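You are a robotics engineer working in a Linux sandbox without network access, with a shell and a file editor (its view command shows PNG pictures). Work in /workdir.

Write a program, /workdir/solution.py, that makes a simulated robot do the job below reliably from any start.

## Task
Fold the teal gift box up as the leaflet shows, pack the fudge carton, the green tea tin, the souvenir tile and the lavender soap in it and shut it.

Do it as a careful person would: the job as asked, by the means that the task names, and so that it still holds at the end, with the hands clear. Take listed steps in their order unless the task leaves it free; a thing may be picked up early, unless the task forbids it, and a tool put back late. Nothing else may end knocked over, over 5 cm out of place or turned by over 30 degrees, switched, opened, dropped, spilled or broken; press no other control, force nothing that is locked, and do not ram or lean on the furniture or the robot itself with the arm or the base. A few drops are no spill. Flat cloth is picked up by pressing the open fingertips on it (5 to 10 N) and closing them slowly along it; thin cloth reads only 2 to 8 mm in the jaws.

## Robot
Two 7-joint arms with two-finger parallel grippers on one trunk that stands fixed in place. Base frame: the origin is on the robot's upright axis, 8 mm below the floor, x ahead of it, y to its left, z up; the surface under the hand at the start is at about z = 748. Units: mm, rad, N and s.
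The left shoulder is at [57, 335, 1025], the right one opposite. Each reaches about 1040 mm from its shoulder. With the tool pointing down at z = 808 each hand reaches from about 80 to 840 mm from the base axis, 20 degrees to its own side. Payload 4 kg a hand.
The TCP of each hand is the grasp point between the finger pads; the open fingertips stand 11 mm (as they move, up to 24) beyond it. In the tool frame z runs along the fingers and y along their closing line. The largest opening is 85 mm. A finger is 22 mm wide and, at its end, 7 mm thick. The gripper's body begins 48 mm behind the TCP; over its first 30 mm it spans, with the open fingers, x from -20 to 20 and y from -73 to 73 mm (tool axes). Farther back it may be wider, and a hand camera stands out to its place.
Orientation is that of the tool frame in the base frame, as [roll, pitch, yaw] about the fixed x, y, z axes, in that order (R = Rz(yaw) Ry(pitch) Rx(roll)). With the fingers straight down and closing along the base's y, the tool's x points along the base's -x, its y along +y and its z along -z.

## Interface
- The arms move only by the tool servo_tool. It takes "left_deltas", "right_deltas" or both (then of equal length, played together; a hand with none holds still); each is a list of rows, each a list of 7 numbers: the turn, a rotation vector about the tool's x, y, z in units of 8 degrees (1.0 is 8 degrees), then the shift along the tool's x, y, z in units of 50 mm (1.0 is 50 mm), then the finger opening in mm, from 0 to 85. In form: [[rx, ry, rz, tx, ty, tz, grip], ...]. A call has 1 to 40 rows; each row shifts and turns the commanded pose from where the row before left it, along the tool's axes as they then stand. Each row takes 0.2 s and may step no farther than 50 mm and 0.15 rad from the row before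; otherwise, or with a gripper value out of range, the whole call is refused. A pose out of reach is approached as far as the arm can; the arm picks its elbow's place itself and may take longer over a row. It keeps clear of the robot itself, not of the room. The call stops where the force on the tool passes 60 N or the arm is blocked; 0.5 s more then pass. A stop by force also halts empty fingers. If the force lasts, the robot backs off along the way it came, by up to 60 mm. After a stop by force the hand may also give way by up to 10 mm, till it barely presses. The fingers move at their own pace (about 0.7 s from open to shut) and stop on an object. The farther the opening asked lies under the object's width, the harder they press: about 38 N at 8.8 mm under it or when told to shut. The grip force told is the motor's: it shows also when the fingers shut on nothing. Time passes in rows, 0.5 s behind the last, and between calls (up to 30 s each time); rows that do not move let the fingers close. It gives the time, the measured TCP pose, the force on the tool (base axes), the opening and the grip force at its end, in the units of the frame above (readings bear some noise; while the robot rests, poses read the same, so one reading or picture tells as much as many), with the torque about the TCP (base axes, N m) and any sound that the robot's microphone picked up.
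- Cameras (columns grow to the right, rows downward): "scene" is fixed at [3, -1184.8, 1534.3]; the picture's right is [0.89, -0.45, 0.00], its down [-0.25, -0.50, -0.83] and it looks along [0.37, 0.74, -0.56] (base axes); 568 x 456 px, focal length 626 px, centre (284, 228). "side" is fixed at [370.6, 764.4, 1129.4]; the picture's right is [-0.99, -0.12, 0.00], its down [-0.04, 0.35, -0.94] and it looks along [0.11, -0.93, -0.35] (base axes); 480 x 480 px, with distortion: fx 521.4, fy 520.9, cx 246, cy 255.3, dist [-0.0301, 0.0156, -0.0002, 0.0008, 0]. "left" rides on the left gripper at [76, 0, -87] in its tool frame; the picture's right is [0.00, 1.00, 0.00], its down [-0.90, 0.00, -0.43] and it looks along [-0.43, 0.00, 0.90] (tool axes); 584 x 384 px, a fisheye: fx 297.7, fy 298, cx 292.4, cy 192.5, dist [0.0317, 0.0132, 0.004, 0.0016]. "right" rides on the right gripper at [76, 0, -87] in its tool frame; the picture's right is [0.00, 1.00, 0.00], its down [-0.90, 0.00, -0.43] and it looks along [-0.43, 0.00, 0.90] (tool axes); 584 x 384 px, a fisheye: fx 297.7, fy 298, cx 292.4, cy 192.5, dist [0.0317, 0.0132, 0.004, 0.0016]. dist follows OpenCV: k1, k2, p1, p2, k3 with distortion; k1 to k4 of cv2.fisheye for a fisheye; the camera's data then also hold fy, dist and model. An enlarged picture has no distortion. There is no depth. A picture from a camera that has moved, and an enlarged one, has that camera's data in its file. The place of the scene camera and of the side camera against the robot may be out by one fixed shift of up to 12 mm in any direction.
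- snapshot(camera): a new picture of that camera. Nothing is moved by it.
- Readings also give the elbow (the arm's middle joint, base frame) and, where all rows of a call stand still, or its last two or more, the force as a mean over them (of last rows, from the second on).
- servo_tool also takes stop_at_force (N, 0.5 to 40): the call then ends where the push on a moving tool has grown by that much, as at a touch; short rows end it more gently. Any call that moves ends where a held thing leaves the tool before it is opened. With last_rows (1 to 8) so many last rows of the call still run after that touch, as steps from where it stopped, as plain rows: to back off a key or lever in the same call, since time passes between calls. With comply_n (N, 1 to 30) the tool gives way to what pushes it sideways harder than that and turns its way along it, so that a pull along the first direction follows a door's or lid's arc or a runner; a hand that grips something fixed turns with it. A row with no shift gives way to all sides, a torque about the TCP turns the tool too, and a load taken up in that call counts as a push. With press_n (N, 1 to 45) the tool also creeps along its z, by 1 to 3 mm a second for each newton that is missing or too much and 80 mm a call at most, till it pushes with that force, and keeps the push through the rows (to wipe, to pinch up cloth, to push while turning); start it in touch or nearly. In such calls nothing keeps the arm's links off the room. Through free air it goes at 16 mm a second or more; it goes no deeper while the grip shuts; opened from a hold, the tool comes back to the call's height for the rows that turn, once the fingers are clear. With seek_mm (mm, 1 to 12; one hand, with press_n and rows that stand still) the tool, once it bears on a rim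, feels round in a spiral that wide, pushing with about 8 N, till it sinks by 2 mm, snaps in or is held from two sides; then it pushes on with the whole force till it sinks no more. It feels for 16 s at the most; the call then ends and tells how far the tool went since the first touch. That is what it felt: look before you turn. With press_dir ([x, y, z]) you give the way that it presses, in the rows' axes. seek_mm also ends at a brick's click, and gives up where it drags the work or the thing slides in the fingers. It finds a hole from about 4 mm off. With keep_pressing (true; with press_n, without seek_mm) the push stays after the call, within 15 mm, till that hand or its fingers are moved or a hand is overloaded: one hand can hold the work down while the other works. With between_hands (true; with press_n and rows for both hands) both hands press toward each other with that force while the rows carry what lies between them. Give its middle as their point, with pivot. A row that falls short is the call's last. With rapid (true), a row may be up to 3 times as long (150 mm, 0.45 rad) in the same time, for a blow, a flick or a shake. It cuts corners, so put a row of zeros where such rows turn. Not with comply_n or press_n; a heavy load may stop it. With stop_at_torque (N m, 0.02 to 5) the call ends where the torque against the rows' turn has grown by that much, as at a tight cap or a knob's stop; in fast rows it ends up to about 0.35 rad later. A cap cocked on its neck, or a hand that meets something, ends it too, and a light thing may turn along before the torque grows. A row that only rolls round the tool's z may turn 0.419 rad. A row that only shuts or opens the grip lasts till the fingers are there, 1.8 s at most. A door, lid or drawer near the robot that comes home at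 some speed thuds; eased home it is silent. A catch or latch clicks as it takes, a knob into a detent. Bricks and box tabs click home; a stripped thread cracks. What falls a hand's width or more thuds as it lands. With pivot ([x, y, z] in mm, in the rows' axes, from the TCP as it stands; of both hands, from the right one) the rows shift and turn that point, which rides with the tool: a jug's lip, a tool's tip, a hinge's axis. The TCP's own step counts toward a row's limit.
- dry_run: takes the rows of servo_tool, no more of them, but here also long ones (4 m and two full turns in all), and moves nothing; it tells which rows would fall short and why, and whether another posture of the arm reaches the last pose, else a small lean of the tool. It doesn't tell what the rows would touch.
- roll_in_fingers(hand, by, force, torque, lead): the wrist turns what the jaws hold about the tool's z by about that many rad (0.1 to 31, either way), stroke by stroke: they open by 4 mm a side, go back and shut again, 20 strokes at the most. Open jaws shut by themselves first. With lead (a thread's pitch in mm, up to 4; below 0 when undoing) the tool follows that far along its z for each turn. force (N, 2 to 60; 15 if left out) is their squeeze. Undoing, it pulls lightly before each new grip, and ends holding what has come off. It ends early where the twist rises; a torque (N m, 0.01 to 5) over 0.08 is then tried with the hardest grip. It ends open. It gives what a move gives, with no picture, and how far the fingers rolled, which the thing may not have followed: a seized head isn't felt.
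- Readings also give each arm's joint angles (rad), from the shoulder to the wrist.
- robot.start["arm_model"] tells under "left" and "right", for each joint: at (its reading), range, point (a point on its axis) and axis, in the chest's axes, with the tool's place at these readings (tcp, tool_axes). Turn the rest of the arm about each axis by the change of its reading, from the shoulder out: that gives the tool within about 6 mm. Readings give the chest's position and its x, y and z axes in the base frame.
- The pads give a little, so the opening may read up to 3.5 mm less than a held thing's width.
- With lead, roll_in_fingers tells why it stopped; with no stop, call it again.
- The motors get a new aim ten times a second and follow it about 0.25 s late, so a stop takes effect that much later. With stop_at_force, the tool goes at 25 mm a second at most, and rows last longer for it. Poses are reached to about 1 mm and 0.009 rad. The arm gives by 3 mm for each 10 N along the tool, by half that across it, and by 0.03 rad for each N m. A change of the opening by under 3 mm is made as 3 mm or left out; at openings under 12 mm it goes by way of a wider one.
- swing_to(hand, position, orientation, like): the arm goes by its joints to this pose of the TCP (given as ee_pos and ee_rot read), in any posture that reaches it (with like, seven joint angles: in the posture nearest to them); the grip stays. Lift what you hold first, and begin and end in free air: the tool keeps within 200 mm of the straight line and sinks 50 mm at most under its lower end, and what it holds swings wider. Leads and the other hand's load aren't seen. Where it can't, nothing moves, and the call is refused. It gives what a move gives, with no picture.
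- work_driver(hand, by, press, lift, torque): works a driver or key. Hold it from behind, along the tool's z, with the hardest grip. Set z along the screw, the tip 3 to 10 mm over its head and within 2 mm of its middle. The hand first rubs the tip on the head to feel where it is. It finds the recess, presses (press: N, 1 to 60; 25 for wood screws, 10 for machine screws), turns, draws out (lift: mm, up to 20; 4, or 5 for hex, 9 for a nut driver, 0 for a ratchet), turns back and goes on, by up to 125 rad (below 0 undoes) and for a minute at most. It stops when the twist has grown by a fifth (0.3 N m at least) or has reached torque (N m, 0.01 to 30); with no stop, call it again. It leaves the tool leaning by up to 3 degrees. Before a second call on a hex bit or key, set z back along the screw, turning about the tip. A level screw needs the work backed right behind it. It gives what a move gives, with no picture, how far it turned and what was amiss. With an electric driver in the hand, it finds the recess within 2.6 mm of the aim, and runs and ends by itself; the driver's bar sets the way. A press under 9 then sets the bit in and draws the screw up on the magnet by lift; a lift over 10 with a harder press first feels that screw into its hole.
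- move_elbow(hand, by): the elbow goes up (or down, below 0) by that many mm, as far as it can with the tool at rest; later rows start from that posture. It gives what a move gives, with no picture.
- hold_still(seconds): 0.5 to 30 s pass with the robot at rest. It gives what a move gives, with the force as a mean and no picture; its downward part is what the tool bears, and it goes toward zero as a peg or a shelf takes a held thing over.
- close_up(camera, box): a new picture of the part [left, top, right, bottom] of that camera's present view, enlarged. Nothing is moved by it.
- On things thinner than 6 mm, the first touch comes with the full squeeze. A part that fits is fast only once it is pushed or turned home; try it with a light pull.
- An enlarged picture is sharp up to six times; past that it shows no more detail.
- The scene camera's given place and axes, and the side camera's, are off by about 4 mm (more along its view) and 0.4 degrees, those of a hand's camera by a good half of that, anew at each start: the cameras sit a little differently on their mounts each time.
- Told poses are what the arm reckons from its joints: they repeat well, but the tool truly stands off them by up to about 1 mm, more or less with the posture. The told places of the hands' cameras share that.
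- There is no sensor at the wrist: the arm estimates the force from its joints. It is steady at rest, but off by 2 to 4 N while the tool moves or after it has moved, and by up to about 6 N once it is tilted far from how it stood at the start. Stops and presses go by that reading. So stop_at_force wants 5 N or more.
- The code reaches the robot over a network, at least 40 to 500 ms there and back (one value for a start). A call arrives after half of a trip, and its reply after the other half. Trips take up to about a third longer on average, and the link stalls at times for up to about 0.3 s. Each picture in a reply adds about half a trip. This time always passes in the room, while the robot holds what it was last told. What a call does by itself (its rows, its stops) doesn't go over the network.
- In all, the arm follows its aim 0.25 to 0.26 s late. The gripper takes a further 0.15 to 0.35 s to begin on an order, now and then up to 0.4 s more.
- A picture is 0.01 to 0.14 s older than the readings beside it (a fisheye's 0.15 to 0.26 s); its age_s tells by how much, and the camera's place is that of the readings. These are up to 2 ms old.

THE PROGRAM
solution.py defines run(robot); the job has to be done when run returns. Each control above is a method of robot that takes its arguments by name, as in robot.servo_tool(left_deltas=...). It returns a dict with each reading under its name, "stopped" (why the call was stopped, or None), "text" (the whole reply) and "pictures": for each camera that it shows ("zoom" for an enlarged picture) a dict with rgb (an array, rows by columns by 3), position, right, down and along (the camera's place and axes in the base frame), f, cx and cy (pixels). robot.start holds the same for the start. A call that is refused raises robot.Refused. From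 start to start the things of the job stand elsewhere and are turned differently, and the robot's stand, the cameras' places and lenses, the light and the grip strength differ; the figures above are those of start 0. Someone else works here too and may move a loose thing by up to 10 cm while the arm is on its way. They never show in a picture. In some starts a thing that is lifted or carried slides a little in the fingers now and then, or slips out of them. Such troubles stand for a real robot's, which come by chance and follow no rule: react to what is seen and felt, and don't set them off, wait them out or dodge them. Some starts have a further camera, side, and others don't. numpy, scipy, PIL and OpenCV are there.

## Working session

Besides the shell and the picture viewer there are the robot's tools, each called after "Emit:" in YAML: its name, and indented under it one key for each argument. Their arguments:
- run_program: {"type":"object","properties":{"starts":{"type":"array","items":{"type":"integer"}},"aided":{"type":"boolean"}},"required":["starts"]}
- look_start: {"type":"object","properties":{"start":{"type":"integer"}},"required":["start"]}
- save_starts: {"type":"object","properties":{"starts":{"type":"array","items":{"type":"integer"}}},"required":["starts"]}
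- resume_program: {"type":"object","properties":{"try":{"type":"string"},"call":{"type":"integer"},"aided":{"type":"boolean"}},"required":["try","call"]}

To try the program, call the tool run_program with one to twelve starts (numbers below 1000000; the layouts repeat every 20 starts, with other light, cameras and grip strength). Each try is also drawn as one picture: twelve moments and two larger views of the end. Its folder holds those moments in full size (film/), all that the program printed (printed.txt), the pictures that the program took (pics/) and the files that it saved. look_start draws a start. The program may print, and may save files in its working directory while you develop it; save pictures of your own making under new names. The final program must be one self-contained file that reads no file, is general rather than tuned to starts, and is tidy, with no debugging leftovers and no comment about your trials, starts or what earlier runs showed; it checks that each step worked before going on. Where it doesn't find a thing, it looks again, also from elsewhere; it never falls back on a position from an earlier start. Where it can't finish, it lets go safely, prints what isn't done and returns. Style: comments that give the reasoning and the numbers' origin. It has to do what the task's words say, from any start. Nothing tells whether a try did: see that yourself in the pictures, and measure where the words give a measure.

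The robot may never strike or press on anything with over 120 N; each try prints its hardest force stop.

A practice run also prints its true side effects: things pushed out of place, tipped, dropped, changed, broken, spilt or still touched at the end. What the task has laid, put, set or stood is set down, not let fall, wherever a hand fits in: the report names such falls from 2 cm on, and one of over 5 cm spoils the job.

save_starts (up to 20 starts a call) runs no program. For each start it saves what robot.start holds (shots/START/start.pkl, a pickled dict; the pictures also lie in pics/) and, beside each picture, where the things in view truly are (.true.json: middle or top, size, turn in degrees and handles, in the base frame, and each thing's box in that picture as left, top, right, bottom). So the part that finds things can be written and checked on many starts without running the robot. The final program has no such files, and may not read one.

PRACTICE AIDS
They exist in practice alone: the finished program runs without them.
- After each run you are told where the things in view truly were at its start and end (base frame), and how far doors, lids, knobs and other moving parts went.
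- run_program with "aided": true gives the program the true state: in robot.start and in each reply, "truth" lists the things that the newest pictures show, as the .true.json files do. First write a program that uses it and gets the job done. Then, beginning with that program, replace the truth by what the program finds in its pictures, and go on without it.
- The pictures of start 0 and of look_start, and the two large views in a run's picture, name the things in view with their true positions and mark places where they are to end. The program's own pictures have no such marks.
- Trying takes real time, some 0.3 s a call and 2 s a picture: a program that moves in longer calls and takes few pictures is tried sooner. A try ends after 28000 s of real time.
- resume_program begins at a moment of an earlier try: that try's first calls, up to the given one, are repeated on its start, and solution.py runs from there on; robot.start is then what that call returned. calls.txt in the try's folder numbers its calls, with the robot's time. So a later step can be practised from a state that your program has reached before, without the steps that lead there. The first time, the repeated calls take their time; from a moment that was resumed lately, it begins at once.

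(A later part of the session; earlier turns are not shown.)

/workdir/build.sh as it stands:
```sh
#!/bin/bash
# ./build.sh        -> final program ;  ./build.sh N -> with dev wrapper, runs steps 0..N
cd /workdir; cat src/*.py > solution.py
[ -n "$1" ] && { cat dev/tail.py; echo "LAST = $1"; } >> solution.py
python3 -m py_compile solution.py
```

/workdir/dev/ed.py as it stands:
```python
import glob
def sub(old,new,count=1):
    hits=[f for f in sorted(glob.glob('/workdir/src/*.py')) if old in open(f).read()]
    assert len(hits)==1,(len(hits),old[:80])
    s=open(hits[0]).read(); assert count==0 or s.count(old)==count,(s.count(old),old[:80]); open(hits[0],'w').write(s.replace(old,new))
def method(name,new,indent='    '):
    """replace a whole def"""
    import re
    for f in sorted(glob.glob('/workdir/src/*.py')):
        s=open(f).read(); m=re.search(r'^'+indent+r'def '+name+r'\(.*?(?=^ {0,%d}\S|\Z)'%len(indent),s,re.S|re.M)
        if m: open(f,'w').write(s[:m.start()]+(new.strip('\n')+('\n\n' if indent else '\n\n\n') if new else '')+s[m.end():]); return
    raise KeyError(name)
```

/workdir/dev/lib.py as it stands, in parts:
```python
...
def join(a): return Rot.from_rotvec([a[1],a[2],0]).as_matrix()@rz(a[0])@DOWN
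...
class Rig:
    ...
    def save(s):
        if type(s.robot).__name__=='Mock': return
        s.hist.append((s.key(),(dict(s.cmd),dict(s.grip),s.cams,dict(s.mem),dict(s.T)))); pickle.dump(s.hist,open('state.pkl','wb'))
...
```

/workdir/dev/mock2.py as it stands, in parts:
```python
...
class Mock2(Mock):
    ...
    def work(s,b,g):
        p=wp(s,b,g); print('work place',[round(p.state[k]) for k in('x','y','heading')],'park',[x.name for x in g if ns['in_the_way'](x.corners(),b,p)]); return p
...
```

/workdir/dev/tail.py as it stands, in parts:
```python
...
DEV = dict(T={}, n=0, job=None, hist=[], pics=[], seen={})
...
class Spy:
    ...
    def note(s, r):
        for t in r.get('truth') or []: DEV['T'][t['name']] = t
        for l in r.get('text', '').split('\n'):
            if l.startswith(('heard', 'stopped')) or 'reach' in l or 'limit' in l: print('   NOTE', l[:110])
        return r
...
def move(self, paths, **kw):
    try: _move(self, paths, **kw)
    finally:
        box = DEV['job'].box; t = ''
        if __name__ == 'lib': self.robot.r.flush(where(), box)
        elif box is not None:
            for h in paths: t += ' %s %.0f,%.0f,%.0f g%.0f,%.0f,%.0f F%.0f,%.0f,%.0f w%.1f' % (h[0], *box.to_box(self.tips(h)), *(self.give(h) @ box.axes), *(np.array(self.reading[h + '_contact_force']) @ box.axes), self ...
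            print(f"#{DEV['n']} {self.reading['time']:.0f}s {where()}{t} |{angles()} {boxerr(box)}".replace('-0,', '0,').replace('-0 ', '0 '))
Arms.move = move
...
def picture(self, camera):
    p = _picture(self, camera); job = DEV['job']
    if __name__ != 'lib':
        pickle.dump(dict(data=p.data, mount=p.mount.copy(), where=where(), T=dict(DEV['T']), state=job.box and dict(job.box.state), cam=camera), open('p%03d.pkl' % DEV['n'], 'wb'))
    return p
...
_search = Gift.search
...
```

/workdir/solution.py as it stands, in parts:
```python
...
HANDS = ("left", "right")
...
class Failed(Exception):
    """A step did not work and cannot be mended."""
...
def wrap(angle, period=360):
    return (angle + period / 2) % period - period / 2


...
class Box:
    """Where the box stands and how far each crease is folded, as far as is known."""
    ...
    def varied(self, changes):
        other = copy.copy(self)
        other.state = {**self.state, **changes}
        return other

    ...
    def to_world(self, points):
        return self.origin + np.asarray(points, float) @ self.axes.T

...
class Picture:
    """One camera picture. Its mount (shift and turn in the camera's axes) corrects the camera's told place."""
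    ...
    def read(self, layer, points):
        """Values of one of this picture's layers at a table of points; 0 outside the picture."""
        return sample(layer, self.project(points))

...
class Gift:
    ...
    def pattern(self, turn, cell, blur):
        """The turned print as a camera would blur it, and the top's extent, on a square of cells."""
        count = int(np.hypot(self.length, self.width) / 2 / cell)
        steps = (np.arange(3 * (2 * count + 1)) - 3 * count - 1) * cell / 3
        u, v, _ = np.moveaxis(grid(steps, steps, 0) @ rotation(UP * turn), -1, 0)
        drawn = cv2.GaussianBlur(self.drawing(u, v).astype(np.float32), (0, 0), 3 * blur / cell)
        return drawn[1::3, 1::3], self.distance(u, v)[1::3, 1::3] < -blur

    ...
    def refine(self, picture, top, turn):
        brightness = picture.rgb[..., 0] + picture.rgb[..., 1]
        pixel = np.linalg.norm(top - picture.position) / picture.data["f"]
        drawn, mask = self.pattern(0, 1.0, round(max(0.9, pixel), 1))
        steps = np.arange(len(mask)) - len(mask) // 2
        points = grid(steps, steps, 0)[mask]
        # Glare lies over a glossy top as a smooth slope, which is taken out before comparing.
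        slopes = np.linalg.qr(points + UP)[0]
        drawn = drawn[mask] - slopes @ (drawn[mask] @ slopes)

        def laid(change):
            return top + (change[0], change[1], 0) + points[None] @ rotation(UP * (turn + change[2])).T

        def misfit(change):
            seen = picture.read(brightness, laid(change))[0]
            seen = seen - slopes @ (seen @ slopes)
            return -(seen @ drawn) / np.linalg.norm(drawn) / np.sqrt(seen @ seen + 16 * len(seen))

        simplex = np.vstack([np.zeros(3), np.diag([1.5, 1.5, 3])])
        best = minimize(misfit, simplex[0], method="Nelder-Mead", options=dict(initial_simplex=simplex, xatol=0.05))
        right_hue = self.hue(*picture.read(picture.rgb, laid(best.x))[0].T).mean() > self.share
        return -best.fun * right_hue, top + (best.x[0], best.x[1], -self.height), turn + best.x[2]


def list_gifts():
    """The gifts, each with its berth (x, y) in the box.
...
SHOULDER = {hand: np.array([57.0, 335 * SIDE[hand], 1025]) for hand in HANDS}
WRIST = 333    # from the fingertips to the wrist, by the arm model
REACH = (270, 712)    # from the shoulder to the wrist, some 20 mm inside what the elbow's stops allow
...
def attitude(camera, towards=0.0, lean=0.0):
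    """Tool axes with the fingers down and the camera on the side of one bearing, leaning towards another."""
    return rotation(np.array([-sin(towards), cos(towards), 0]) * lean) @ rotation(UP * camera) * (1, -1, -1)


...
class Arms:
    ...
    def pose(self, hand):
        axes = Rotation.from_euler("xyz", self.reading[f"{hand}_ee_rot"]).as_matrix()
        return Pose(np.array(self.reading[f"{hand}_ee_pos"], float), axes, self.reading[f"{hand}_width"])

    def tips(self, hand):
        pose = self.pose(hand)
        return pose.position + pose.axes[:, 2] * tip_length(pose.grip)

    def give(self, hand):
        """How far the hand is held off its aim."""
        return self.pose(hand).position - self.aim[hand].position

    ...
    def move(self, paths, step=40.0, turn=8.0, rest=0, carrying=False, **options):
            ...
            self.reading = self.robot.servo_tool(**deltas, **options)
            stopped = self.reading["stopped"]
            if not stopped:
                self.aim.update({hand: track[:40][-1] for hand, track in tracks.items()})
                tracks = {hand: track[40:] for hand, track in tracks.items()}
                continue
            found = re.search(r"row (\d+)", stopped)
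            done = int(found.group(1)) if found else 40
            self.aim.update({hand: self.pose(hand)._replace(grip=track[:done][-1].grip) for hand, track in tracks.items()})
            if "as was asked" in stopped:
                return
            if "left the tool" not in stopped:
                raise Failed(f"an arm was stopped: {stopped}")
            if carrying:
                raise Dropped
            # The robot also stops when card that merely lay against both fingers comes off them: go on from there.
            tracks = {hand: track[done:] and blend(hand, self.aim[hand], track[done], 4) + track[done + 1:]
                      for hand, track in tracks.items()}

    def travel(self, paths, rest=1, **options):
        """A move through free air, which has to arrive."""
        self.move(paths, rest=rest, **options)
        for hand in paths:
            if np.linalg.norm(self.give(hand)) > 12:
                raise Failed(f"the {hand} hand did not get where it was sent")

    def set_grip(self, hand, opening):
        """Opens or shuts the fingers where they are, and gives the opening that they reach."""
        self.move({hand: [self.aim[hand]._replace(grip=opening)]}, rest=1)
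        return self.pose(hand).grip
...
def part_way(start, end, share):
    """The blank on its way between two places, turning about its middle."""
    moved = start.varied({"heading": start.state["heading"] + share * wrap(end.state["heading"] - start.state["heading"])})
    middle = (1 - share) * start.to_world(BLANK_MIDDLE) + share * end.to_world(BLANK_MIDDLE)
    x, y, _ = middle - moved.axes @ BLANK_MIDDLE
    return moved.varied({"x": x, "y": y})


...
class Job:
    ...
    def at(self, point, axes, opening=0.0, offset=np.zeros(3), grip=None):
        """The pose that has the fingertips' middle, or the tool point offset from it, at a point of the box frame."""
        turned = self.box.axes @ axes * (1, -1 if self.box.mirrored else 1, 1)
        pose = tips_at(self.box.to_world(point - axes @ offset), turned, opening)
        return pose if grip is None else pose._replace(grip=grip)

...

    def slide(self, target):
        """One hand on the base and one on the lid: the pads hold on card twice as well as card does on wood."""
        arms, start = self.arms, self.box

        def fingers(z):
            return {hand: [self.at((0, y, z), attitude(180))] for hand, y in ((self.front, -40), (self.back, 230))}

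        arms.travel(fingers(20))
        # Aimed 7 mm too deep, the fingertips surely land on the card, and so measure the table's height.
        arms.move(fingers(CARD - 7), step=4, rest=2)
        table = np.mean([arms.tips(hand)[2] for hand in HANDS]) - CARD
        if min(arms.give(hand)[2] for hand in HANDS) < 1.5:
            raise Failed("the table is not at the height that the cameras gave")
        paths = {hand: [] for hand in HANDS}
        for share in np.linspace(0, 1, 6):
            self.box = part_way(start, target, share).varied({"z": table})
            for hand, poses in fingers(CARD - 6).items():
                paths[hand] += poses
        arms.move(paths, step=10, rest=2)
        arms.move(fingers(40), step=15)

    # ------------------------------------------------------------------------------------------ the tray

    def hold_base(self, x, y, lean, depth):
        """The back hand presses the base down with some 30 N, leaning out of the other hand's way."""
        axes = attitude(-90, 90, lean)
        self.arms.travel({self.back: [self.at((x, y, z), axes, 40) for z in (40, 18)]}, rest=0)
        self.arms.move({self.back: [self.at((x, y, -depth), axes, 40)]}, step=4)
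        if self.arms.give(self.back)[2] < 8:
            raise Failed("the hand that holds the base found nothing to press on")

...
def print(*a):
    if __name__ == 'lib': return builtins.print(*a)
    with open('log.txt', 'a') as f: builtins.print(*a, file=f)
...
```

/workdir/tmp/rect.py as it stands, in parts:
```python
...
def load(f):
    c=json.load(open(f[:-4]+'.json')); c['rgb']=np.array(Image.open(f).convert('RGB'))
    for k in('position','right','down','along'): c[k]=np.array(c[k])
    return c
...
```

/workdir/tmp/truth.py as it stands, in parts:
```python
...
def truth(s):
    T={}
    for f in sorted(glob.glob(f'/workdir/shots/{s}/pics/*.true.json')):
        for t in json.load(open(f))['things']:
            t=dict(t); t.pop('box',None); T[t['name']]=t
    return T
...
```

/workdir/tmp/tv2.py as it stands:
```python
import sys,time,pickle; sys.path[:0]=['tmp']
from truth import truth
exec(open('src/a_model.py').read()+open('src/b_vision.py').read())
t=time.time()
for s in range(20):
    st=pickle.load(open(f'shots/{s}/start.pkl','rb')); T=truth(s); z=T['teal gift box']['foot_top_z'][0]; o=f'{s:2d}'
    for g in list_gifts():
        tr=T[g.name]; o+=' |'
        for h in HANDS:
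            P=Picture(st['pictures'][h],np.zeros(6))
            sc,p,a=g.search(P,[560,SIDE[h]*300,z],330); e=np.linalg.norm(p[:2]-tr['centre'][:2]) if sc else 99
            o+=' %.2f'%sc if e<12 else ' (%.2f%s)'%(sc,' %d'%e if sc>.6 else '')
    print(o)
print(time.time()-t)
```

```bash
cd /workdir && cat tmp/truth.py | head -20; for s in 11; do echo "### $s"; sed -n '/STEP 2/,$p' runs/028_start$s/log.txt | cut -c1-170; done; tail -22 runs/028_start14/log.txt | cut -c1-170
```

```text
import json,glob
def truth(s):
    T={}
    for f in sorted(glob.glob(f'/workdir/shots/{s}/pics/*.true.json')):
        for t in json.load(open(f))['things']:
            t=dict(t); t.pop('box',None); T[t['name']]=t
    return T
if __name__=='__main__':
    for k,v in truth(0).items(): print(v)
    for s in range(20):
        T=truth(s)
        print('---',s)
        for k,v in T.items():
            if 'moves' not in v: print('  ',k, v.get('centre',v.get('top')), v.get('size'), v.get('yaw'), v.get('foot_top_z'))
### 11
== STEP 2 folding up the sides after call 63 t=89
#64 91s fold_sides:821 l -2,-120,155 g0,0,0 F0,1,0 w85.1 | true(0,0,0 -0.5°)
#65 94s hold_base:810 r 25,36,18 g0,1,0 F-2,-1,0 w40.0 | true(0,0,0 -0.5°)
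#66 96s hold_base:811 r 24,35,10 g-1,0,17 F2,6,39 w43.9 | true(0,0,0 -0.5°)
  FIT #67 fold_sides:823 n=146 x=446.5 y=24.0 h=-89.4 true(1,0,0 -0.6°) 
#68 98s pry_side:852 l -165,0,10 g0,0,0 F0,-1,1 w0.0 | true(1,0,0 -0.6°)
#69 100s pry_side:853 l -156,-1,2 g-11,-1,4 F-16,0,0 w0.0 r 23,35,10 g4,0,17 F9,5,38 w44.8 | true(1,0,0 0.4°)
#70 104s pry_side:855 l -151,-2,23 g-9,-2,4 F-13,0,1 w0.0 | fs=25 true(2,-1,0 0.4°)
#71 105s pry_side:858 l -139,-2,41 g-7,-2,6 F-11,0,6 w0.0 | fs=47 true(2,-1,0 0.4°)
#72 107s pry_side:859 l -166,0,31 g0,0,1 F0,1,1 w0.0 r 24,35,10 g-2,-1,17 F3,5,37 w43.9 | fs=19 true(2,-1,0 0.4°)
#73 112s overfold_side:870 l -78,-1,36 g-3,-1,3 F-5,-3,1 w0.0 r 23,35,10 g1,-1,17 F5,5,37 w43.9 | fs=126 true(2,-1,0 0.4°)
#74 114s overfold_side:871 l -68,-1,27 g-5,-1,12 F-5,-4,14 w0.0 | fbe=-16 ffe=-16 fs=143 true(2,-1,0 0.4°)
#76 125s overfold_side:873 l -122,0,81 g1,0,1 F-1,-1,0 w0.0 r 24,34,10 g-2,-1,17 F3,4,39 w43.9 | fbe=-13 ffe=-13 fs=87 true(2,-1,0 0.4°)
#77 127s fold_sides:827 l 24,-120,157 g1,0,1 F-1,-1,-1 w85.1 | true(1,-1,0 0.4°)
  FIT #78 fold_sides:827 n=122 x=446.5 y=25.7 h=-89.0 fs=87.0 true(1,1,0 0.0°) 
#79 129s release_base:816 r 23,37,38 g0,0,0 F-1,0,-1 w50.0 | true(1,1,0 0.0°)
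#80 134s fold_sides:821 l 2,-120,157 g0,0,2 F-1,-2,1 w85.1 | true(1,1,0 0.0°)
#81 135s hold_base:810 r -25,35,18 g0,0,0 F-1,-2,0 w40.0 | true(1,1,0 0.0°)
#82 137s hold_base:811 r -26,35,10 g-1,0,18 F3,4,36 w43.6 | true(1,1,0 0.0°)
  FIT #83 fold_sides:823 n=126 x=446.1 y=25.8 h=-89.2 true(0,1,0 0.2°) 
#84 140s pry_side:852 l 165,1,12 g-1,1,2 F0,0,1 w0.0 | true(0,0,0 0.2°)
#85 143s pry_side:853 l 156,0,0 g11,0,3 F19,-3,12 w0.0 r -26,35,10 g-6,-1,17 F-3,2,33 w43.6 | true(-1,0,0 0.2°)
#86 146s pry_side:855 l 150,-1,18 g8,-1,-1 F16,-2,0 w0.0 | ns=19 true(-5,0,0 -0.8°)
#87 148s pry_side:858 l 139,-1,38 g6,-1,3 F14,-4,7 w0.0 | ns=42 true(-5,0,0 -0.8°)
#88 149s pry_side:859 l 166,0,33 g-1,0,2 F0,-1,0 w0.0 r -30,34,10 g-4,-1,17 F2,3,35 w43.9 | ns=16 true(-5,0,0 -0.8°)
#89 154s overfold_side:870 l 76,0,36 g1,0,3 F4,-2,2 w0.0 r -29,34,10 g-6,-1,17 F-1,3,34 w43.6 | ns=124 true(-5,-1,0 -0.8°)
#90 156s overfold_side:871 l 65,0,25 g2,0,10 F9,-4,19 w0.0 | nbe=-22 nfe=-22 ns=146 true(-5,-1,0 -0.8°)
#92 167s overfold_side:873 l 122,0,83 g-1,0,3 F1,0,0 w0.0 r -30,34,10 g-4,-1,17 F2,3,35 w43.9 | ns=89 true(-6,-1,0 -0.8°)
#93 169s fold_sides:827 l -24,-120,158 g0,0,2 F-1,0,1 w85.1 | true(-6,-1,0 -0.8°)
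  FIT #94 fold_sides:827 n=87 x=451.7 y=26.5 h=-89.7 ns=100.0 true(-0,-0,0 -0.3°) 
#95 171s release_base:816 r -24,36,38 g0,1,-1 F-2,-1,-1 w50.0 | true(0,0,0 -0.3°)
== STEP 3 folding in the front ears after call 95 t=171
#96 172s hold_base:810 r 0,55,18 g0,0,0 F-1,-1,0 w40.0 | true(0,0,0 -0.3°)
#97 174s hold_base:811 r -1,55,11 g-1,0,14 F3,6,30 w42.8 | true(0,0,0 -0.3°)
#98 179s fold_front_ears:902 l 47,-120,158 g-1,0,2 F-1,-1,1 w85.1 | true(0,0,0 -0.3°)
  FIT #99 fold_front_ears:902 n=98 x=453.0 y=27.7 h=-89.7 true(1,1,0 -0.3°) 
#100 181s fold_ear:884 l 132,-104,28 g0,1,2 F0,0,1 w0.0 | true(1,1,0 -0.3°)
#101 184s fold_ear:885 l 55,-55,28 g-1,0,2 F0,-1,1 w0.0 | nfe=148 ns=84 true(-4,2,0 -1.3°)
#103 193s fold_ear:887 l 57,-112,82 g-1,1,2 F0,-1,1 w0.0 | nfe=86 true(-4,2,0 -1.3°)
#104 195s straighten_side:895 l 112,-60,38 g0,0,3 F0,0,0 w0.0 | true(-4,2,0 -1.3°)
#105 196s straighten_side:896 l 99,-60,37 g-1,0,2 F0,0,0 w0.0 | ns=89 true(-4,1,0 -1.3°)
#106 198s straighten_side:897 l 119,-60,92 g-1,0,2 F1,-1,1 w0.0 | true(-4,1,0 -1.3°)
#107 199s fold_front_ears:902 l 47,-120,158 g-1,0,2 F1,-1,0 w85.1 | true(-4,1,0 -1.3°)
  FIT #108 fold_front_ears:902 n=110 x=458.3 y=27.2 h=-91.2 true(1,0,0 0.2°) 
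#109 201s fold_ear:884 l -133,-105,28 g-1,0,2 F0,-1,1 w0.0 | true(1,0,0 0.2°)
#110 205s fold_ear:885 l -56,-55,28 g0,1,2 F1,-2,0 w0.0 | ffe=148 fs=82 true(4,2,0 1.2°)
#112 214s fold_ear:887 l -58,-113,81 g-1,0,1 F0,0,1 w0.0 | ffe=86 fs=80 true(3,1,0 1.2°)
#113 216s straighten_side:895 l -112,-60,36 g0,0,1 F0,0,0 w0.0 | true(3,1,0 1.2°)
#114 217s straighten_side:896 l -101,-60,36 g-1,0,1 F0,-2,0 w0.0 | fs=88 true(3,1,0 1.2°)
#115 218s straighten_side:897 l -120,-61,92 g0,-1,2 F-1,0,0 w0.0 | fs=87 true(3,1,0 1.2°)
== STEP 4 folding up the front wall after call 115 t=218
#116 222s fold_front_wall:917 l 0,-114,173 g0,0,1 F-1,-1,0 w85.1 | true(3,1,0 1.2°)
  FIT #117 fold_front_wall:917 n=139 x=454.9 y=26.7 h=-89.8 true(-0,1,0 -0.2°) 
#118 224s fold_front_wall:918 l -1,-222,12 g-1,1,2 F0,-1,1 w0.0 | true(0,1,0 -0.2°)
#119 228s fold_front_wall:919 l -1,-211,13 g-1,-5,1 F1,-10,0 w0.0 | fw=4 iw=3 wt=4 true(0,1,0 -0.2°)
#120 235s fold_front_wall:921 l -1,-152,60 g-1,0,2 F-1,-3,2 w0.0 | iw=12 wt=77 true(0,1,0 -0.2°)
#121 236s fold_front_wall:922 l -1,-187,82 g-1,0,2 F0,0,0 w0.0 | fw=0 iw=0 wt=40 true(0,1,0 -0.2°)
#122 240s fold_front_wall:923 l -1,-165,38 g-1,1,2 F-1,0,1 w49.7 | true(0,1,0 -0.2°)
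#123 241s fold_front_wall:924 l -1,-163,35 g-1,0,2 F2,1,1 w2.9 | fw=3 iw=3 wt=48 true(0,0,0 -0.2°)
#124 250s fold_front_wall:926 l -1,-74,99 g-1,-1,2 F0,-3,-3 w3.2 | bw=2 fw=87 iw=-3 ffe=89 nfe=89 wt=24 true(-1,0,0 -0.2° t2)
#125 252s fold_front_wall:927 l -1,-124,88 g-1,2,3 F1,3,-5 w3.2 | fw=52 iw=0 ffe=86 nfe=86 wt=31 true(-1,0,0 -0.2° t1)
#126 253s fold_front_wall:928 l -1,-126,91 g-1,0,2 F0,-2,0 w49.7 | bw=0 fw=47 true(-1,0,0 -0.2°)
#127 254s fold_front_wall:929 l -1,-128,126 g-1,0,2 F-1,0,0 w59.6 | true(-1,0,0 -0.2°)
== STEP 5 rolling the inner wall in after call 127 t=254
#128 256s lock_inner_wall:948 l 48,-140,158 g0,0,2 F0,0,0 w85.1 | true(-1,0,0 -0.2°)
  FIT #129 lock_inner_wall:948 n=73 x=456.6 y=29.0 h=-89.6 fw=48.7 wt=30.0 true(1,2,0 -0.4°) 
#130 258s lock_inner_wall:949 l -1,-181,53 g-1,1,2 F1,1,0 w60.5 | true(1,2,0 -0.4°)
#131 261s lock_inner_wall:950 l 0,-107,56 g0,0,2 F-1,-1,2 w60.5 | fw=72 iw=2 ffe=87 nfe=88 ns=88 wt=48 true(1,2,0 -0.4°)
#132 266s lock_inner_wall:951 l -2,-67,39 g-2,1,6 F2,1,6 w38.9 | fw=90 iw=22 ffe=92 fs=90 nfe=90 ns=90 wt=98 true(1,2,0 -0.4°)
#133 267s lock_inner_wall:953 l -2,-69,33 g-2,2,6 F1,1,5 w35.3 | iw=32 true(1,2,0 -0.4°)
#134 268s lock_inner_wall:953 l -2,-72,28 g-2,1,6 F1,0,5 w29.2 | iw=46 ffe=91 true(1,2,0 -0.4°)
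   NOTE stopped in row 3 (left hand): the held thing left the tool; the commanded pose is now the measured one
#135 270s lock_inner_wall:953 l -2,-74,24 g0,0,0 F1,-1,1 w24.8 | iw=56 ffe=90 true(1,2,0 -0.4°)
#136 271s lock_inner_wall:955 l -1,-73,20 g-1,0,1 F1,1,4 w32.8 | iw=51 true(1,1,0 -0.4°)
#137 272s lock_inner_wall:956 l 0,-73,9 g0,0,0 F0,2,4 w32.8 | iw=58 true(1,1,0 -0.4°)
#138 274s lock_inner_wall:957 l 0,-78,9 g0,-2,0 F1,-5,3 w13.7 | iw=105 wt=70 true(1,3,0 -0.4°)
   NOTE heard: click, click
#139 276s lock_inner_wall:961 l -1,-82,12 g-1,0,3 F1,-2,3 w10.4 | bw=1 iw=101 wt=80 true(1,2,0 -0.4° t1)
#140 277s lock_inner_wall:965 l 0,-83,9 g0,1,-1 F1,1,0 w9.2 | true(1,1,0 0.6°)
#141 279s lock_inner_wall:966 l 0,-83,10 g0,0,0 F0,0,2 w25.2 | bw=0 iw=99 true(1,1,0 0.6°)
#142 280s lock_inner_wall:967 l 0,-84,75 g0,0,0 F0,0,1 w25.2 | true(1,1,0 0.6°)
#143 281s lock_inner_wall:969 l 48,-110,155 g0,0,0 F0,-2,-1 w84.8 | true(1,1,0 0.6°)
  FIT #144 lock_inner_wall:969 n=77 x=454.5 y=29.7 h=-89.0 fw=88.2 true(-1,2,0 -0.0°) 
#145 283s lock_inner_wall:973 l 0,-82,69 g0,0,-1 F0,-1,0 w0.0 | true(-1,2,0 -0.0°)
#146 286s lock_inner_wall:974 l 0,-83,68 g0,0,0 F0,-1,1 w0.0 | iw=96 wt=84 true(-1,2,0 -0.0°)
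== STEP 6 folding in the back ears after call 146 t=286
#147 287s hold_front_wall:977 l 0,-83,18 g0,0,0 F0,-1,1 w45.2 | true(-1,2,0 -0.0°)
#148 290s hold_front_wall:978 l 0,-82,16 g0,1,0 F0,2,0 w9.5 | true(-1,1,0 -0.0°)
#149 291s release_base:816 r -3,56,53 g-3,0,13 F-2,-2,0 w50.4 | true(-1,1,0 -0.0°)
#150 292s fold_back_ears:988 r -2,110,123 g-2,0,12 F0,-2,-1 w50.4 | true(-1,1,0 -0.0°)
FAILED folding in the back ears the right hand did not get where it was sent
 [0.661, 0.703, 0.239, 1.848, -0.271, 0.62, -0.272] [-0.672, 1.063, -1.264, 1.977, 0.553, 0.506, 0.915]
#117 301s lock_inner_wall:953 l -2,-71,28 g-2,2,6 F1,3,8 w30.7 | iw=44 ffe=90 true(0,2,0 0.3°)
   NOTE stopped in row 3 (left hand): the held thing left the tool; the commanded pose is now the measured one
#118 303s lock_inner_wall:953 l -3,-74,24 g0,0,0 F1,1,3 w25.2 | iw=56 true(0,1,0 0.3°)
#119 305s lock_inner_wall:955 l 0,-72,20 g0,1,1 F-1,1,6 w32.4 | iw=52 true(0,1,0 0.3°)
#120 306s lock_inner_wall:956 l 0,-73,10 g0,0,1 F1,1,5 w32.4 | iw=57 true(0,1,0 0.3°)
#121 308s lock_inner_wall:957 l 1,-81,9 g0,-4,0 F2,-1,3 w9.1 | iw=109 wt=71 true(1,3,0 0.3°)
   NOTE heard: click, click
#122 311s lock_inner_wall:961 l -1,-83,12 g-1,0,3 F2,-1,7 w10.3 | bw=1 iw=101 wt=80 true(0,1,0 0.3° t1)
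#123 312s lock_inner_wall:965 l 0,-83,9 g0,0,-1 F0,3,2 w9.1 | true(1,0,0 0.3°)
#124 314s lock_inner_wall:966 l 0,-84,10 g0,0,0 F0,1,2 w25.2 | bw=0 iw=100 true(1,0,0 0.3°)
#125 315s lock_inner_wall:967 l 0,-84,74 g0,-1,-1 F1,0,3 w25.2 | true(1,0,0 0.3°)
#126 317s lock_inner_wall:969 l 48,-110,155 g0,0,0 F-1,3,2 w85.2 | true(1,1,0 0.3°)
  FIT #127 lock_inner_wall:969 n=76 x=488.3 y=68.3 h=-88.9 fw=87.8 true(-2,1,0 -0.1°) 
#128 320s lock_inner_wall:973 l 0,-82,70 g0,0,0 F3,2,2 w0.0 | true(-2,1,0 -0.1°)
#129 322s lock_inner_wall:974 l 0,-83,68 g0,0,0 F2,1,0 w0.0 | iw=95 wt=84 true(-2,1,0 -0.1°)
== STEP 6 folding in the back ears after call 129 t=322
#130 324s hold_front_wall:977 l 0,-84,18 g0,0,0 F0,0,2 w44.9 | true(-2,1,0 -0.1°)
#131 326s hold_front_wall:978 l 0,-83,15 g0,0,0 F2,1,1 w9.6 | true(-2,0,0 -0.1°)
#132 328s release_base:816 r -6,58,52 g-3,0,13 F1,-1,1 w49.7 | true(-3,0,0 -0.1°)
#133 330s fold_back_ears:988 r -3,111,122 g-3,1,12 F0,0,1 w49.7 | true(-3,0,0 -0.1°)
FAILED folding in the back ears the right hand did not get where it was sent
 [0.431, 0.723, 0.054, 1.792, -0.058, 0.63, -0.363] [-0.548, 1.115, -1.257, 1.836, 0.593, 0.557, 0.86]
```

```bash
cd /workdir && cat > tmp/diag.py <<'E'
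import sys; sys.path[:0]=['/workdir/tmp','/workdir']
from truth import truth
from solution import *
for s in range(20):
    T=truth(s); b=T['teal gift box']; box=Box(*b['centre'][:2],b['foot_top_z'][0],wrap(b['yaw']+90))
    hands=HANDS[::-1] if box.mirrored else HANDS
    o=[]
    for sx in (-1,1):
        p=box.to_world([(sx*100,-150,WRIST+20),(-sx*93,311,WRIST+20)])
        o.append([int(np.linalg.norm(q-SHOULDER[h])) for q,h in zip(p,hands)])
    import builtins; builtins.print(s,b['centre'],b['yaw'],o)
E
python3 tmp/diag.py; sed -n 1,200p dev/mock2.py | head -90
```

```text
0 [434.0, -49.0, 750.0] -175.0 [[521, 322], [367, 502]]
1 [506.0, 10.0, 749.0] -32.0 [[489, 540], [400, 705]]
2 [601.0, 192.0, 750.0] 160.0 [[694, 446], [508, 568]]
3 [525.0, 57.0, 748.0] -164.0 [[538, 475], [375, 658]]
4 [549.0, 108.0, 749.0] 162.0 [[648, 362], [452, 504]]
5 [638.0, 63.0, 737.0] 166.0 [[732, 436], [533, 603]]
6 [518.0, 81.0, 749.0] 167.0 [[610, 337], [413, 496]]
7 [415.0, 56.0, 747.0] -179.0 [[478, 290], [296, 469]]
8 [562.0, 52.0, 743.0] 170.0 [[651, 378], [453, 550]]
9 [638.0, 119.0, 746.0] 170.0 [[714, 470], [516, 636]]
10 [472.0, 142.0, 749.0] -176.0 [[511, 386], [317, 562]]
11 [467.0, 40.0, 740.0] -178.0 [[528, 340], [345, 522]]
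12 [474.0, -175.0, 749.0] 2.0 [[527, 380], [330, 541]]
13 [528.0, 107.0, 745.0] -151.0 [[493, 559], [350, 738]]
14 [502.0, 91.0, 738.0] -172.0 [[533, 415], [349, 598]]
15 [399.0, 256.0, 744.0] 170.0 [[474, 366], [291, 470]]
16 [632.0, 53.0, 737.0] 145.0 [[776, 376], [591, 483]]
17 [551.0, 85.0, 741.0] 142.0 [[695, 333], [516, 399]]
18 [386.0, 95.0, 742.0] -174.0 [[426, 299], [246, 477]]
19 [664.0, -197.0, 740.0] 15.0 [[745, 510], [554, 653]]
# kinematic dry run of solution.py (dev build): python3 dev/mock2.py START...
import sys,json; sys.path[:0]=['/workdir/dev','/workdir/tmp']
from mock import *
class Mock2(Mock):
    pend=0
    def swing_to(s,hand,position,orientation,like):
        s.c[hand]=(np.array(position),Rot.from_euler('xyz',orientation).as_matrix()); s.q[hand],e=s.K[hand].ik(like,*s.c[hand],it=40); return s.reply()
    def flush(s,where,box):
        M={}
        for _,_,m in s.log[s.pend:]:
            for k,v in m.items():
                if k not in M or v<M[k]: M[k]=v
        s.pend=len(s.log); lim=dict(hands=15,arms=15,table=11,joint=6,short=-2,leaf=15,box=3); bad={k:v for k,v in M.items() if v[0]<lim[k]}
        if bad: print('   !!',where,' '.join(f'{k}={v[0]}({v[1]})' for k,v in bad.items()))
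    def check(s,M,moving):
        Mock.check(s,M,moving); job=ns['DEV']['job']
        if job.table is None: return
        for h in moving:
            p,N=handpts(int(s.w[h])); P=p@s.c[h][1].T+s.c[h][0]; z=P[:,2]-s.z; Q=P-np.outer(z,[.68,0,0]); c=job.table.cells(Q); d=np.where(z<275,job.table.headroom[c[:,0],c[:,1]],99); k=d.argmin()
            if d[k]<M.get('leaf',(99,))[0]: M['leaf']=(round(float(d[k])),h+':'+N[k])
            if any(f.name=='pack' for f in ns['traceback'].extract_stack()):
                if getattr(s,'bt',None) is None: s.bt=cKDTree(np.vstack([ns['EDGES'][n][0]@R.T+t for n,(R,t) in job.box.placings().items()]))
                d,_=s.bt.query(P,distance_upper_bound=15); k=d.argmin()
                if d[k]-1.5<M.get('box',(99,))[0]: M['box']=(round(d[k]-1.5,1),h+':'+N[k])
for n in map(int,sys.argv[1:]):
    ns={'__name__':'lib'}; exec(open('/workdir/solution.py').read(),ns); m=Mock2(n,quiet=True); T=truth(n); Job=ns['Job']; print('#########',n)
    for h in H: m.K[h].ik=(lambda f:lambda q,P,R,it=12,gain=0:f(q,P,R,it))(m.K[h].ik)
    ns['print']=lambda *a: None if str(a[0]).startswith(('==','  ')) else print(*a)
    def spot(self,g,p): g.place=np.array([*T[g.name]['centre'][:2],m.z]); g.turn=T[g.name]['yaw']; return True
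    Job.spot=spot; Job.sight=lambda *a:0
    def locate(self,pictures,panels,*a,**k):
        for k in panels:
            if 'side' in k: self.box.state[k]=89
        return pictures[0]
    Job.locate=locate
    fb=ns['find_blank']; ns['find_blank']=lambda p,z:(ns['DEV']['job'].box or fb(p,m.z)); ns['fit_box']=lambda b,*a,**k:(b,999)
    ns['Gift'].search=lambda s,p,mid,r:(1,np.array(mid),0)
    def give(self,h):
        f=sys._getframe(1).f_code.co_name
        if f in('slide','<genexpr>'): return np.array([0,0,7.])
        if f=='hold_base': return np.array([0,0,15.])
        if f=='pry_side': return ns['DEV']['job'].box.axes[:,0]*sys._getframe(1).f_locals['sx']*9
        return np.zeros(3)
    ns['Arms'].give=give
    tp=ns['Arms'].tips; ns['Arms'].tips=lambda s,h:tp(s,h)+(7*ns['UP'] if 'slide' in (sys._getframe(1).f_code.co_name,sys._getframe(2).f_code.co_name) else 0)
    rp=m.reply
    def reply():
        r=rp(); names=[f.name for f in ns['traceback'].extract_stack()]; r['text']='click click'
        for h in H:
            r[h+'_finger_force']=20
            if r[h+'_width']==0: r[h+'_width']=7.5 if {'hold_front_wall','fold_front_wall','lock_inner_wall','fold_lid'}&set(names) else 0
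        return r
    m.reply=reply
    wp=ns['Table'].work_place
    def work(s,b,g):
        p=wp(s,b,g); print('work place',[round(p.state[k]) for k in('x','y','heading')],'park',[x.name for x in g if ns['in_the_way'](x.corners(),b,p)]); return p
    ns['Table'].work_place=work
    ns['run'](m)
```

```bash
cd /workdir
PYTHONPATH=dev python3 - <<'E'
from ed import *
method('slide','''
    def slide(self, target):
        """Takes the blank between two fingers, set in inside corners that lie across from each other, and slides it."""
        arms, start = self.arms, self.box

        def fingers(sx, gap, z):
            corners = {self.front: (sx * (100 + gap), -150 - gap, z), self.back: (-sx * (93 + gap), 311.5 + gap, z)}
            return {hand: [self.at(corner, attitude(180))] for hand, corner in corners.items()}

        def strain(sx):
            wrists = [box.to_world([(sx * 100, -150, WRIST), (-sx * 93, 311, WRIST)]) for box in (start, target)]
            reaches = np.linalg.norm(np.array(wrists) - (SHOULDER[self.front], SHOULDER[self.back]), axis=-1)
            return np.abs(reaches - np.mean(REACH)).max()

        sx = min((-1, 1), key=strain)
        arms.travel(fingers(sx, 5, 60), rest=0)
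        arms.travel(fingers(sx, 5, 14))
        # Aimed 7 mm too deep, the fingertips surely land on the table, and so measure its height.
        arms.move(fingers(sx, 5, -7), step=4, rest=2)
        table = np.mean([arms.tips(hand)[2] for hand in HANDS])
        if min(arms.give(hand)[2] for hand in HANDS) < 1.5:
            raise Failed("the table is not at the height that the cameras gave")
        paths = {hand: [] for hand in HANDS}
        for share, gap in [(0, 5), (0, 3), (0, 1), *((share, -2) for share in np.linspace(0, 1, 6)), (1, -2), (1, 5)]:
            self.box = part_way(start, target, share).varied({"z": table})
            for hand, poses in fingers(sx, gap, -0.7).items():
                paths[hand] += poses
        arms.move(paths, step=10, rest=1)
        arms.move(fingers(sx, 5, 40), step=15)
''')
sub('''        brightness = picture.rgb[..., 0] + picture.rgb[..., 1]
        pixel = np.linalg.norm(top - picture.position) / picture.data["f"]
        drawn, mask = self.pattern(0, 1.0, round(max(0.9, pixel), 1))
''','''        # The drawn print is true to about a millimetre, so a sharper picture is blurred that far.
        pixel = np.linalg.norm(top - picture.position) / picture.data["f"]
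        blur = round(max(1.1, pixel), 1)
        brightness = cv2.GaussianBlur(picture.rgb[..., :2].sum(-1), (0, 0), np.sqrt(max((blur / pixel) ** 2 - 1, 0.01)))
        drawn, mask = self.pattern(0, 1.0, blur)
''')
sub('''            self.aim.update({hand: self.pose(hand)._replace(grip=track[:done][-1].grip) for hand, track in tracks.items()})
''','''            # After a stop, both hands aim at where they are.
            self.aim.update({hand: track[:done][-1] for hand, track in tracks.items()})
            self.aim = {hand: self.pose(hand)._replace(grip=self.aim[hand].grip) for hand in HANDS}
''')
method('travel','''
    def travel(self, paths, rest=1, **options):
        """A move through free air, which has to arrive. Where it ends corrects the aim, which the rows only add up."""
        self.move(paths, rest=rest, **options)
        for hand in paths:
            if np.linalg.norm(self.give(hand)) > 16:
                raise Failed(f"the {hand} hand did not get where it was sent")
            if rest:
                self.aim[hand] = self.aim[hand]._replace(position=self.aim[hand].position + 0.6 * self.give(hand))
''')
s=open('dev/tail.py').read()
s=s.replace("for h in paths: t +=","for h in (HANDS if DEV.pop('stop', 0) else paths): t +=").replace("w%.1f' % (h[0]","w%.1f/%.0f' % (h[0]").replace("self.pose(h).grip)\n","self.pose(h).grip, self.reading[h + '_finger_force'])\n")
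s=s.replace("print('   NOTE', l[:110])","print('   NOTE', l[:150]); DEV['stop'] = l.startswith('stopped')")
open('dev/tail.py','w').write(s)
E
./build.sh 9; cat > tmp/tv3.py <<'E'
import sys,pickle,glob; sys.path[:0]=['/workdir']
import builtins
from solution import *
import solution; P=builtins.print
for f in sorted(glob.glob('runs/028_start*/p*.pkl')):
    d=pickle.load(open(f,'rb'))
    if not d['where'].startswith('sight'): continue
    p=Picture(d['data'],d['mount']); o=''
    for g in list_gifts():
        t=d['T'][g.name]; pl=np.array([*t['centre'][:2],d['state']['z']])
        if np.linalg.norm((pl-p.position)[:2])<110:
            r=solution._search(g,p,pl,30); o+=f' {g.name} {r[0]:.2f}'
            o+=' others '+' '.join('%.2f'%solution._search(h,p,pl,20)[0] for h in list_gifts() if h.name!=g.name)
    P(f,int(p.position[2]-d['state']['z']),o)
E
python3 tmp/tv3.py | awk 'NR%2==0 || NR<8'; time python3 tmp/tv2.py 2>&1 | tail -24
```

```text
runs/028_start10/p010.pkl 232  fudge carton 0.86 others 0.00 0.00 0.00 souvenir tile 0.00 others 0.00 0.00 0.00
runs/028_start10/p012.pkl 143  fudge carton 0.63 others 0.00 0.00 0.00 souvenir tile 0.00 others 0.00 0.00 0.00
runs/028_start10/p014.pkl 233  fudge carton 0.86 others 0.00 0.00 0.00 souvenir tile 0.00 others 0.00 0.00 0.00
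runs/028_start10/p016.pkl 143  fudge carton 0.66 others 0.00 0.00 0.00 souvenir tile 0.00 others 0.00 0.00 0.00
runs/028_start10/p023.pkl 233  fudge carton 0.86 others 0.00 0.00 0.00 souvenir tile 0.00 others 0.00 0.00 0.00
runs/028_start10/p025.pkl 143  fudge carton 0.62 others 0.00 0.00 0.00 souvenir tile 0.00 others 0.00 0.00 0.00
runs/028_start10/p027.pkl 233  fudge carton 0.85 others 0.00 0.00 0.00 souvenir tile 0.00 others 0.00 0.00 0.00
runs/028_start10/p029.pkl 143  fudge carton 0.63 others 0.00 0.00 0.00 souvenir tile 0.00 others 0.00 0.00 0.00
runs/028_start10/p033.pkl 143  fudge carton 0.64 others 0.00 0.00 0.00 souvenir tile 0.00 others 0.00 0.00 0.00
runs/028_start11/p012.pkl 142  fudge carton 0.82 others 0.00 0.00 0.00
runs/028_start11/p021.pkl 142  fudge carton 0.81 others 0.00 0.00 0.00
runs/028_start11/p030.pkl 142  fudge carton 0.82 others 0.00 0.00 0.00
runs/028_start11/p042.pkl 142  souvenir tile 0.97 others 0.00 0.00 0.00
runs/028_start12/p012.pkl 144  fudge carton 0.74 others 0.00 0.00 0.00 green tea tin 0.00 others 0.31 0.00 0.00
runs/028_start12/p021.pkl 144  fudge carton 0.73 others 0.00 0.00 0.00 green tea tin 0.00 others 0.31 0.00 0.00
runs/028_start12/p030.pkl 144  fudge carton 0.74 others 0.00 0.00 0.00 green tea tin 0.00 others 0.31 0.00 0.00
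runs/028_start12/p039.pkl 144  fudge carton 0.72 others 0.00 0.00 0.00 green tea tin 0.00 others 0.31 0.00 0.00
runs/028_start12/p048.pkl 143  fudge carton 0.72 others 0.00 0.00 0.00 green tea tin 0.00 others 0.32 0.00 0.00
runs/028_start14/p012.pkl 143  souvenir tile 0.96 others 0.00 0.00 0.00
runs/028_start4/p012.pkl 143  green tea tin 0.89 others 0.00 0.38 0.00
runs/028_start5/p012.pkl 157  green tea tin 0.94 others 0.00 0.33 0.00
runs/028_start5/p024.pkl 143  souvenir tile 0.96 others 0.00 0.00 0.00
runs/028_start5/p032.pkl 144  souvenir tile 0.96 others 0.00 0.00 0.00
 0 | 0.85 (0.52) | 0.78 (0.00) | 0.97 (0.00) | (0.00) 0.98
 1 | 0.84 (0.43) | 0.85 (0.00) | 0.97 (0.40) | (0.00) 0.97
 2 | 0.82 (0.00) | 0.82 (0.00) | 0.96 (0.00) | (0.00) (0.00)
 3 | 0.84 (0.56) | 0.90 (0.00) | 0.97 (0.35) | (0.00) 0.98
 4 | 0.84 (0.62 640) | 0.71 (0.00) | 0.90 (0.00) | (0.00) 0.75
 5 | 0.84 (0.52) | 0.87 (0.00) | 0.97 (0.39) | (0.00) 0.58
 6 | 0.81 (0.00) | 0.88 (0.00) | 0.97 (0.36) | (0.00) 0.98
 7 | 0.84 (0.00) | 0.86 (0.00) | 0.97 (0.46) | (0.00) 0.98
 8 | (0.62 526) (0.44) | 0.89 (0.00) | (0.00) (0.45) | (0.00) 0.98
 9 | 0.84 (0.51) | 0.80 (0.00) | 0.90 (0.00) | (0.00) 0.99
10 | 0.82 (0.00) | 0.91 (0.00) | 0.96 (0.00) | (0.00) 0.98
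11 | 0.86 (0.56) | (0.00) (0.00) | 0.94 (0.45) | (0.00) 0.99
12 | 0.84 (0.48) | 0.89 (0.00) | 0.96 (0.35) | (0.63 668) (0.55)
13 | 0.84 (0.63 753) | 0.71 (0.00) | 0.96 (0.00) | (0.00) 0.99
14 | (0.41) (0.49) | 0.72 (0.00) | (0.40) (0.33) | (0.00) 0.98
15 | 0.76 (0.55) | (0.00) (0.00) | 0.98 (0.00) | (0.00) 0.98
16 | 0.84 (0.46) | 0.84 (0.00) | 0.96 (0.00) | (0.00) 0.98
17 | 0.82 (0.00) | 0.83 (0.00) | 0.96 (0.36) | (0.00) 0.98
18 | (0.36) (0.49) | 0.87 (0.00) | 0.98 (0.38) | (0.00) 0.98
19 | 0.85 (0.41) | 0.84 (0.00) | 0.96 (0.00) | (0.00) 0.98
44.99571371078491
real	0m45.441s
user	0m43.719s
sys	0m1.621s
```

```bash
cd /workdir && cat > tmp/pk.py <<'E'
import sys,pickle,os
from PIL import Image, ImageDraw
out,cols,scale=sys.argv[1],int(sys.argv[2]),float(sys.argv[3]); fs=sys.argv[4:]
ims=[]
for f in fs:
    d=pickle.load(open(f,'rb')); i=Image.fromarray(d['data']['rgb'].astype('uint8')); i=i.resize((int(i.width*scale),int(i.height*scale)),Image.LANCZOS)
    ImageDraw.Draw(i).text((3,3),f[5:-4]+' '+d['where'],fill=(255,255,0)); ims.append(i)
w=max(i.width for i in ims);h=max(i.height for i in ims); W=Image.new('RGB',(w*cols,h*((len(ims)+cols-1)//cols)))
for k,i in enumerate(ims): W.paste(i,((k%cols)*w,(k//cols)*h))
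W.save(out)
E
python3 tmp/pk.py tmp/m.png 2 1 runs/028_start10/p012.pkl runs/028_start12/p012.pkl runs/028_start11/p012.pkl runs/028_start11/p144.pkl; grep -E 'take|SEE|set_' runs/028_start11/log.txt | cut -c1-150 | sed -n '18,60p'
```

```text
  SEE fudge carton r30 0.79 [496.4 311.6 738.1] true [ 0.6 -0.6  0.9]
#22 32s take:1127 l -40,-271,40 g0,0,0 F-1,0,2 w58.3 | true(1,-1,1 -0.6°)
#23 33s take:1128 l -40,-270,10 g0,1,0 F0,1,0 w58.3 | true(1,-1,1 -0.6°)
#24 35s take:1130 l -41,-271,7 g-1,0,0 F0,0,1 w41.6 | true(1,-1,1 -0.6°)
#25 36s take:1133 l -41,-271,10 g0,0,0 F0,0,0 w58.3 | true(1,-1,1 -0.6°)
#26 37s take:1134 l -41,-271,57 g0,0,0 F-1,-1,0 w58.3 | true(1,-1,1 -0.6°)
#27 38s take:1117 l -41,-270,137 g0,0,0 F-1,1,0 w85.1 | true(1,-1,1 -0.6°)
  SEE fudge carton r130 0.84 [495.5 310.5 738.1] true [ 0.5 -0.5  0.9]
#29 40s take:1122 l -40,-270,47 g0,0,0 F-1,0,1 w85.1 | true(1,-1,1 -0.6°)
  SEE fudge carton r30 0.80 [495.3 310.6 738.1] true [ 0.7 -0.6  0.9]
#31 42s take:1127 l -39,-270,40 g0,0,0 F0,0,0 w58.3 | true(1,-1,1 -0.6°)
#32 43s take:1128 l -40,-270,9 g0,0,-1 F0,-1,0 w58.3 | true(1,-1,1 -0.6°)
#33 44s take:1130 l -40,-270,6 g0,0,-1 F0,0,0 w41.6 | true(1,-1,1 -0.6°)
#34 46s set_aside:1170 l -36,-300,39 g0,0,0 F0,0,-1 w41.6 | true(1,-1,1 -0.6°)
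#35 47s set_down:1148 l -36,-300,33 g-1,0,0 F0,1,0 w41.6 | true(1,-1,1 -0.6°)
#36 49s set_down:1149 l -36,-299,6 g0,0,0 F0,0,3 w41.6 | true(1,-1,1 -0.6°)
#37 50s set_down:1150 l -36,-299,7 g0,0,0 F-1,-1,1 w49.1 | true(1,-1,1 -0.6°)
#38 51s set_down:1151 l -35,-299,98 g0,0,0 F1,-1,1 w49.1 | true(1,-1,1 -0.6°)
#39 55s take:1117 l -168,-179,136 g0,0,-1 F-1,-1,2 w85.1 | true(1,-1,1 -0.6°)
  SEE souvenir tile r130 0.96 [628.1 224.9 738.1] true [-0.1  1.1  0.9]
#41 57s take:1122 l -169,-178,46 g0,0,-1 F-1,0,0 w85.1 | true(1,-1,1 -0.6°)
  SEE souvenir tile r30 0.95 [627.6 224.5 738.1] true [0.4 1.5 0.9]
#43 58s take:1127 l -168,-178,41 g0,0,0 F-1,0,0 w66.4 | true(1,-1,1 -0.6°)
#44 59s take:1128 l -167,-178,11 g0,0,0 F-1,0,-1 w66.4 | true(1,-1,1 -0.6°)
#45 61s take:1130 l -167,-178,7 g0,0,0 F-1,0,-1 w50.0 | true(1,-1,1 -0.6°)
#46 63s set_aside:1170 l -197,-218,39 g0,-1,0 F-1,0,-1 w50.0 | true(1,-1,1 -0.6°)
#47 63s set_down:1148 l -197,-217,33 g0,0,0 F-1,-1,0 w50.0 | true(1,-1,1 -0.6°)
#48 65s set_down:1149 l -197,-217,7 g0,0,1 F-1,-2,3 w50.0 | true(1,-1,1 -0.6°)
#49 67s set_down:1150 l -197,-217,7 g0,0,-1 F-1,0,1 w57.2 | true(1,-1,1 -0.6°)
#50 68s set_down:1151 l -197,-218,99 g0,0,1 F-1,1,1 w57.2 | true(1,-1,1 -0.6°)
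```

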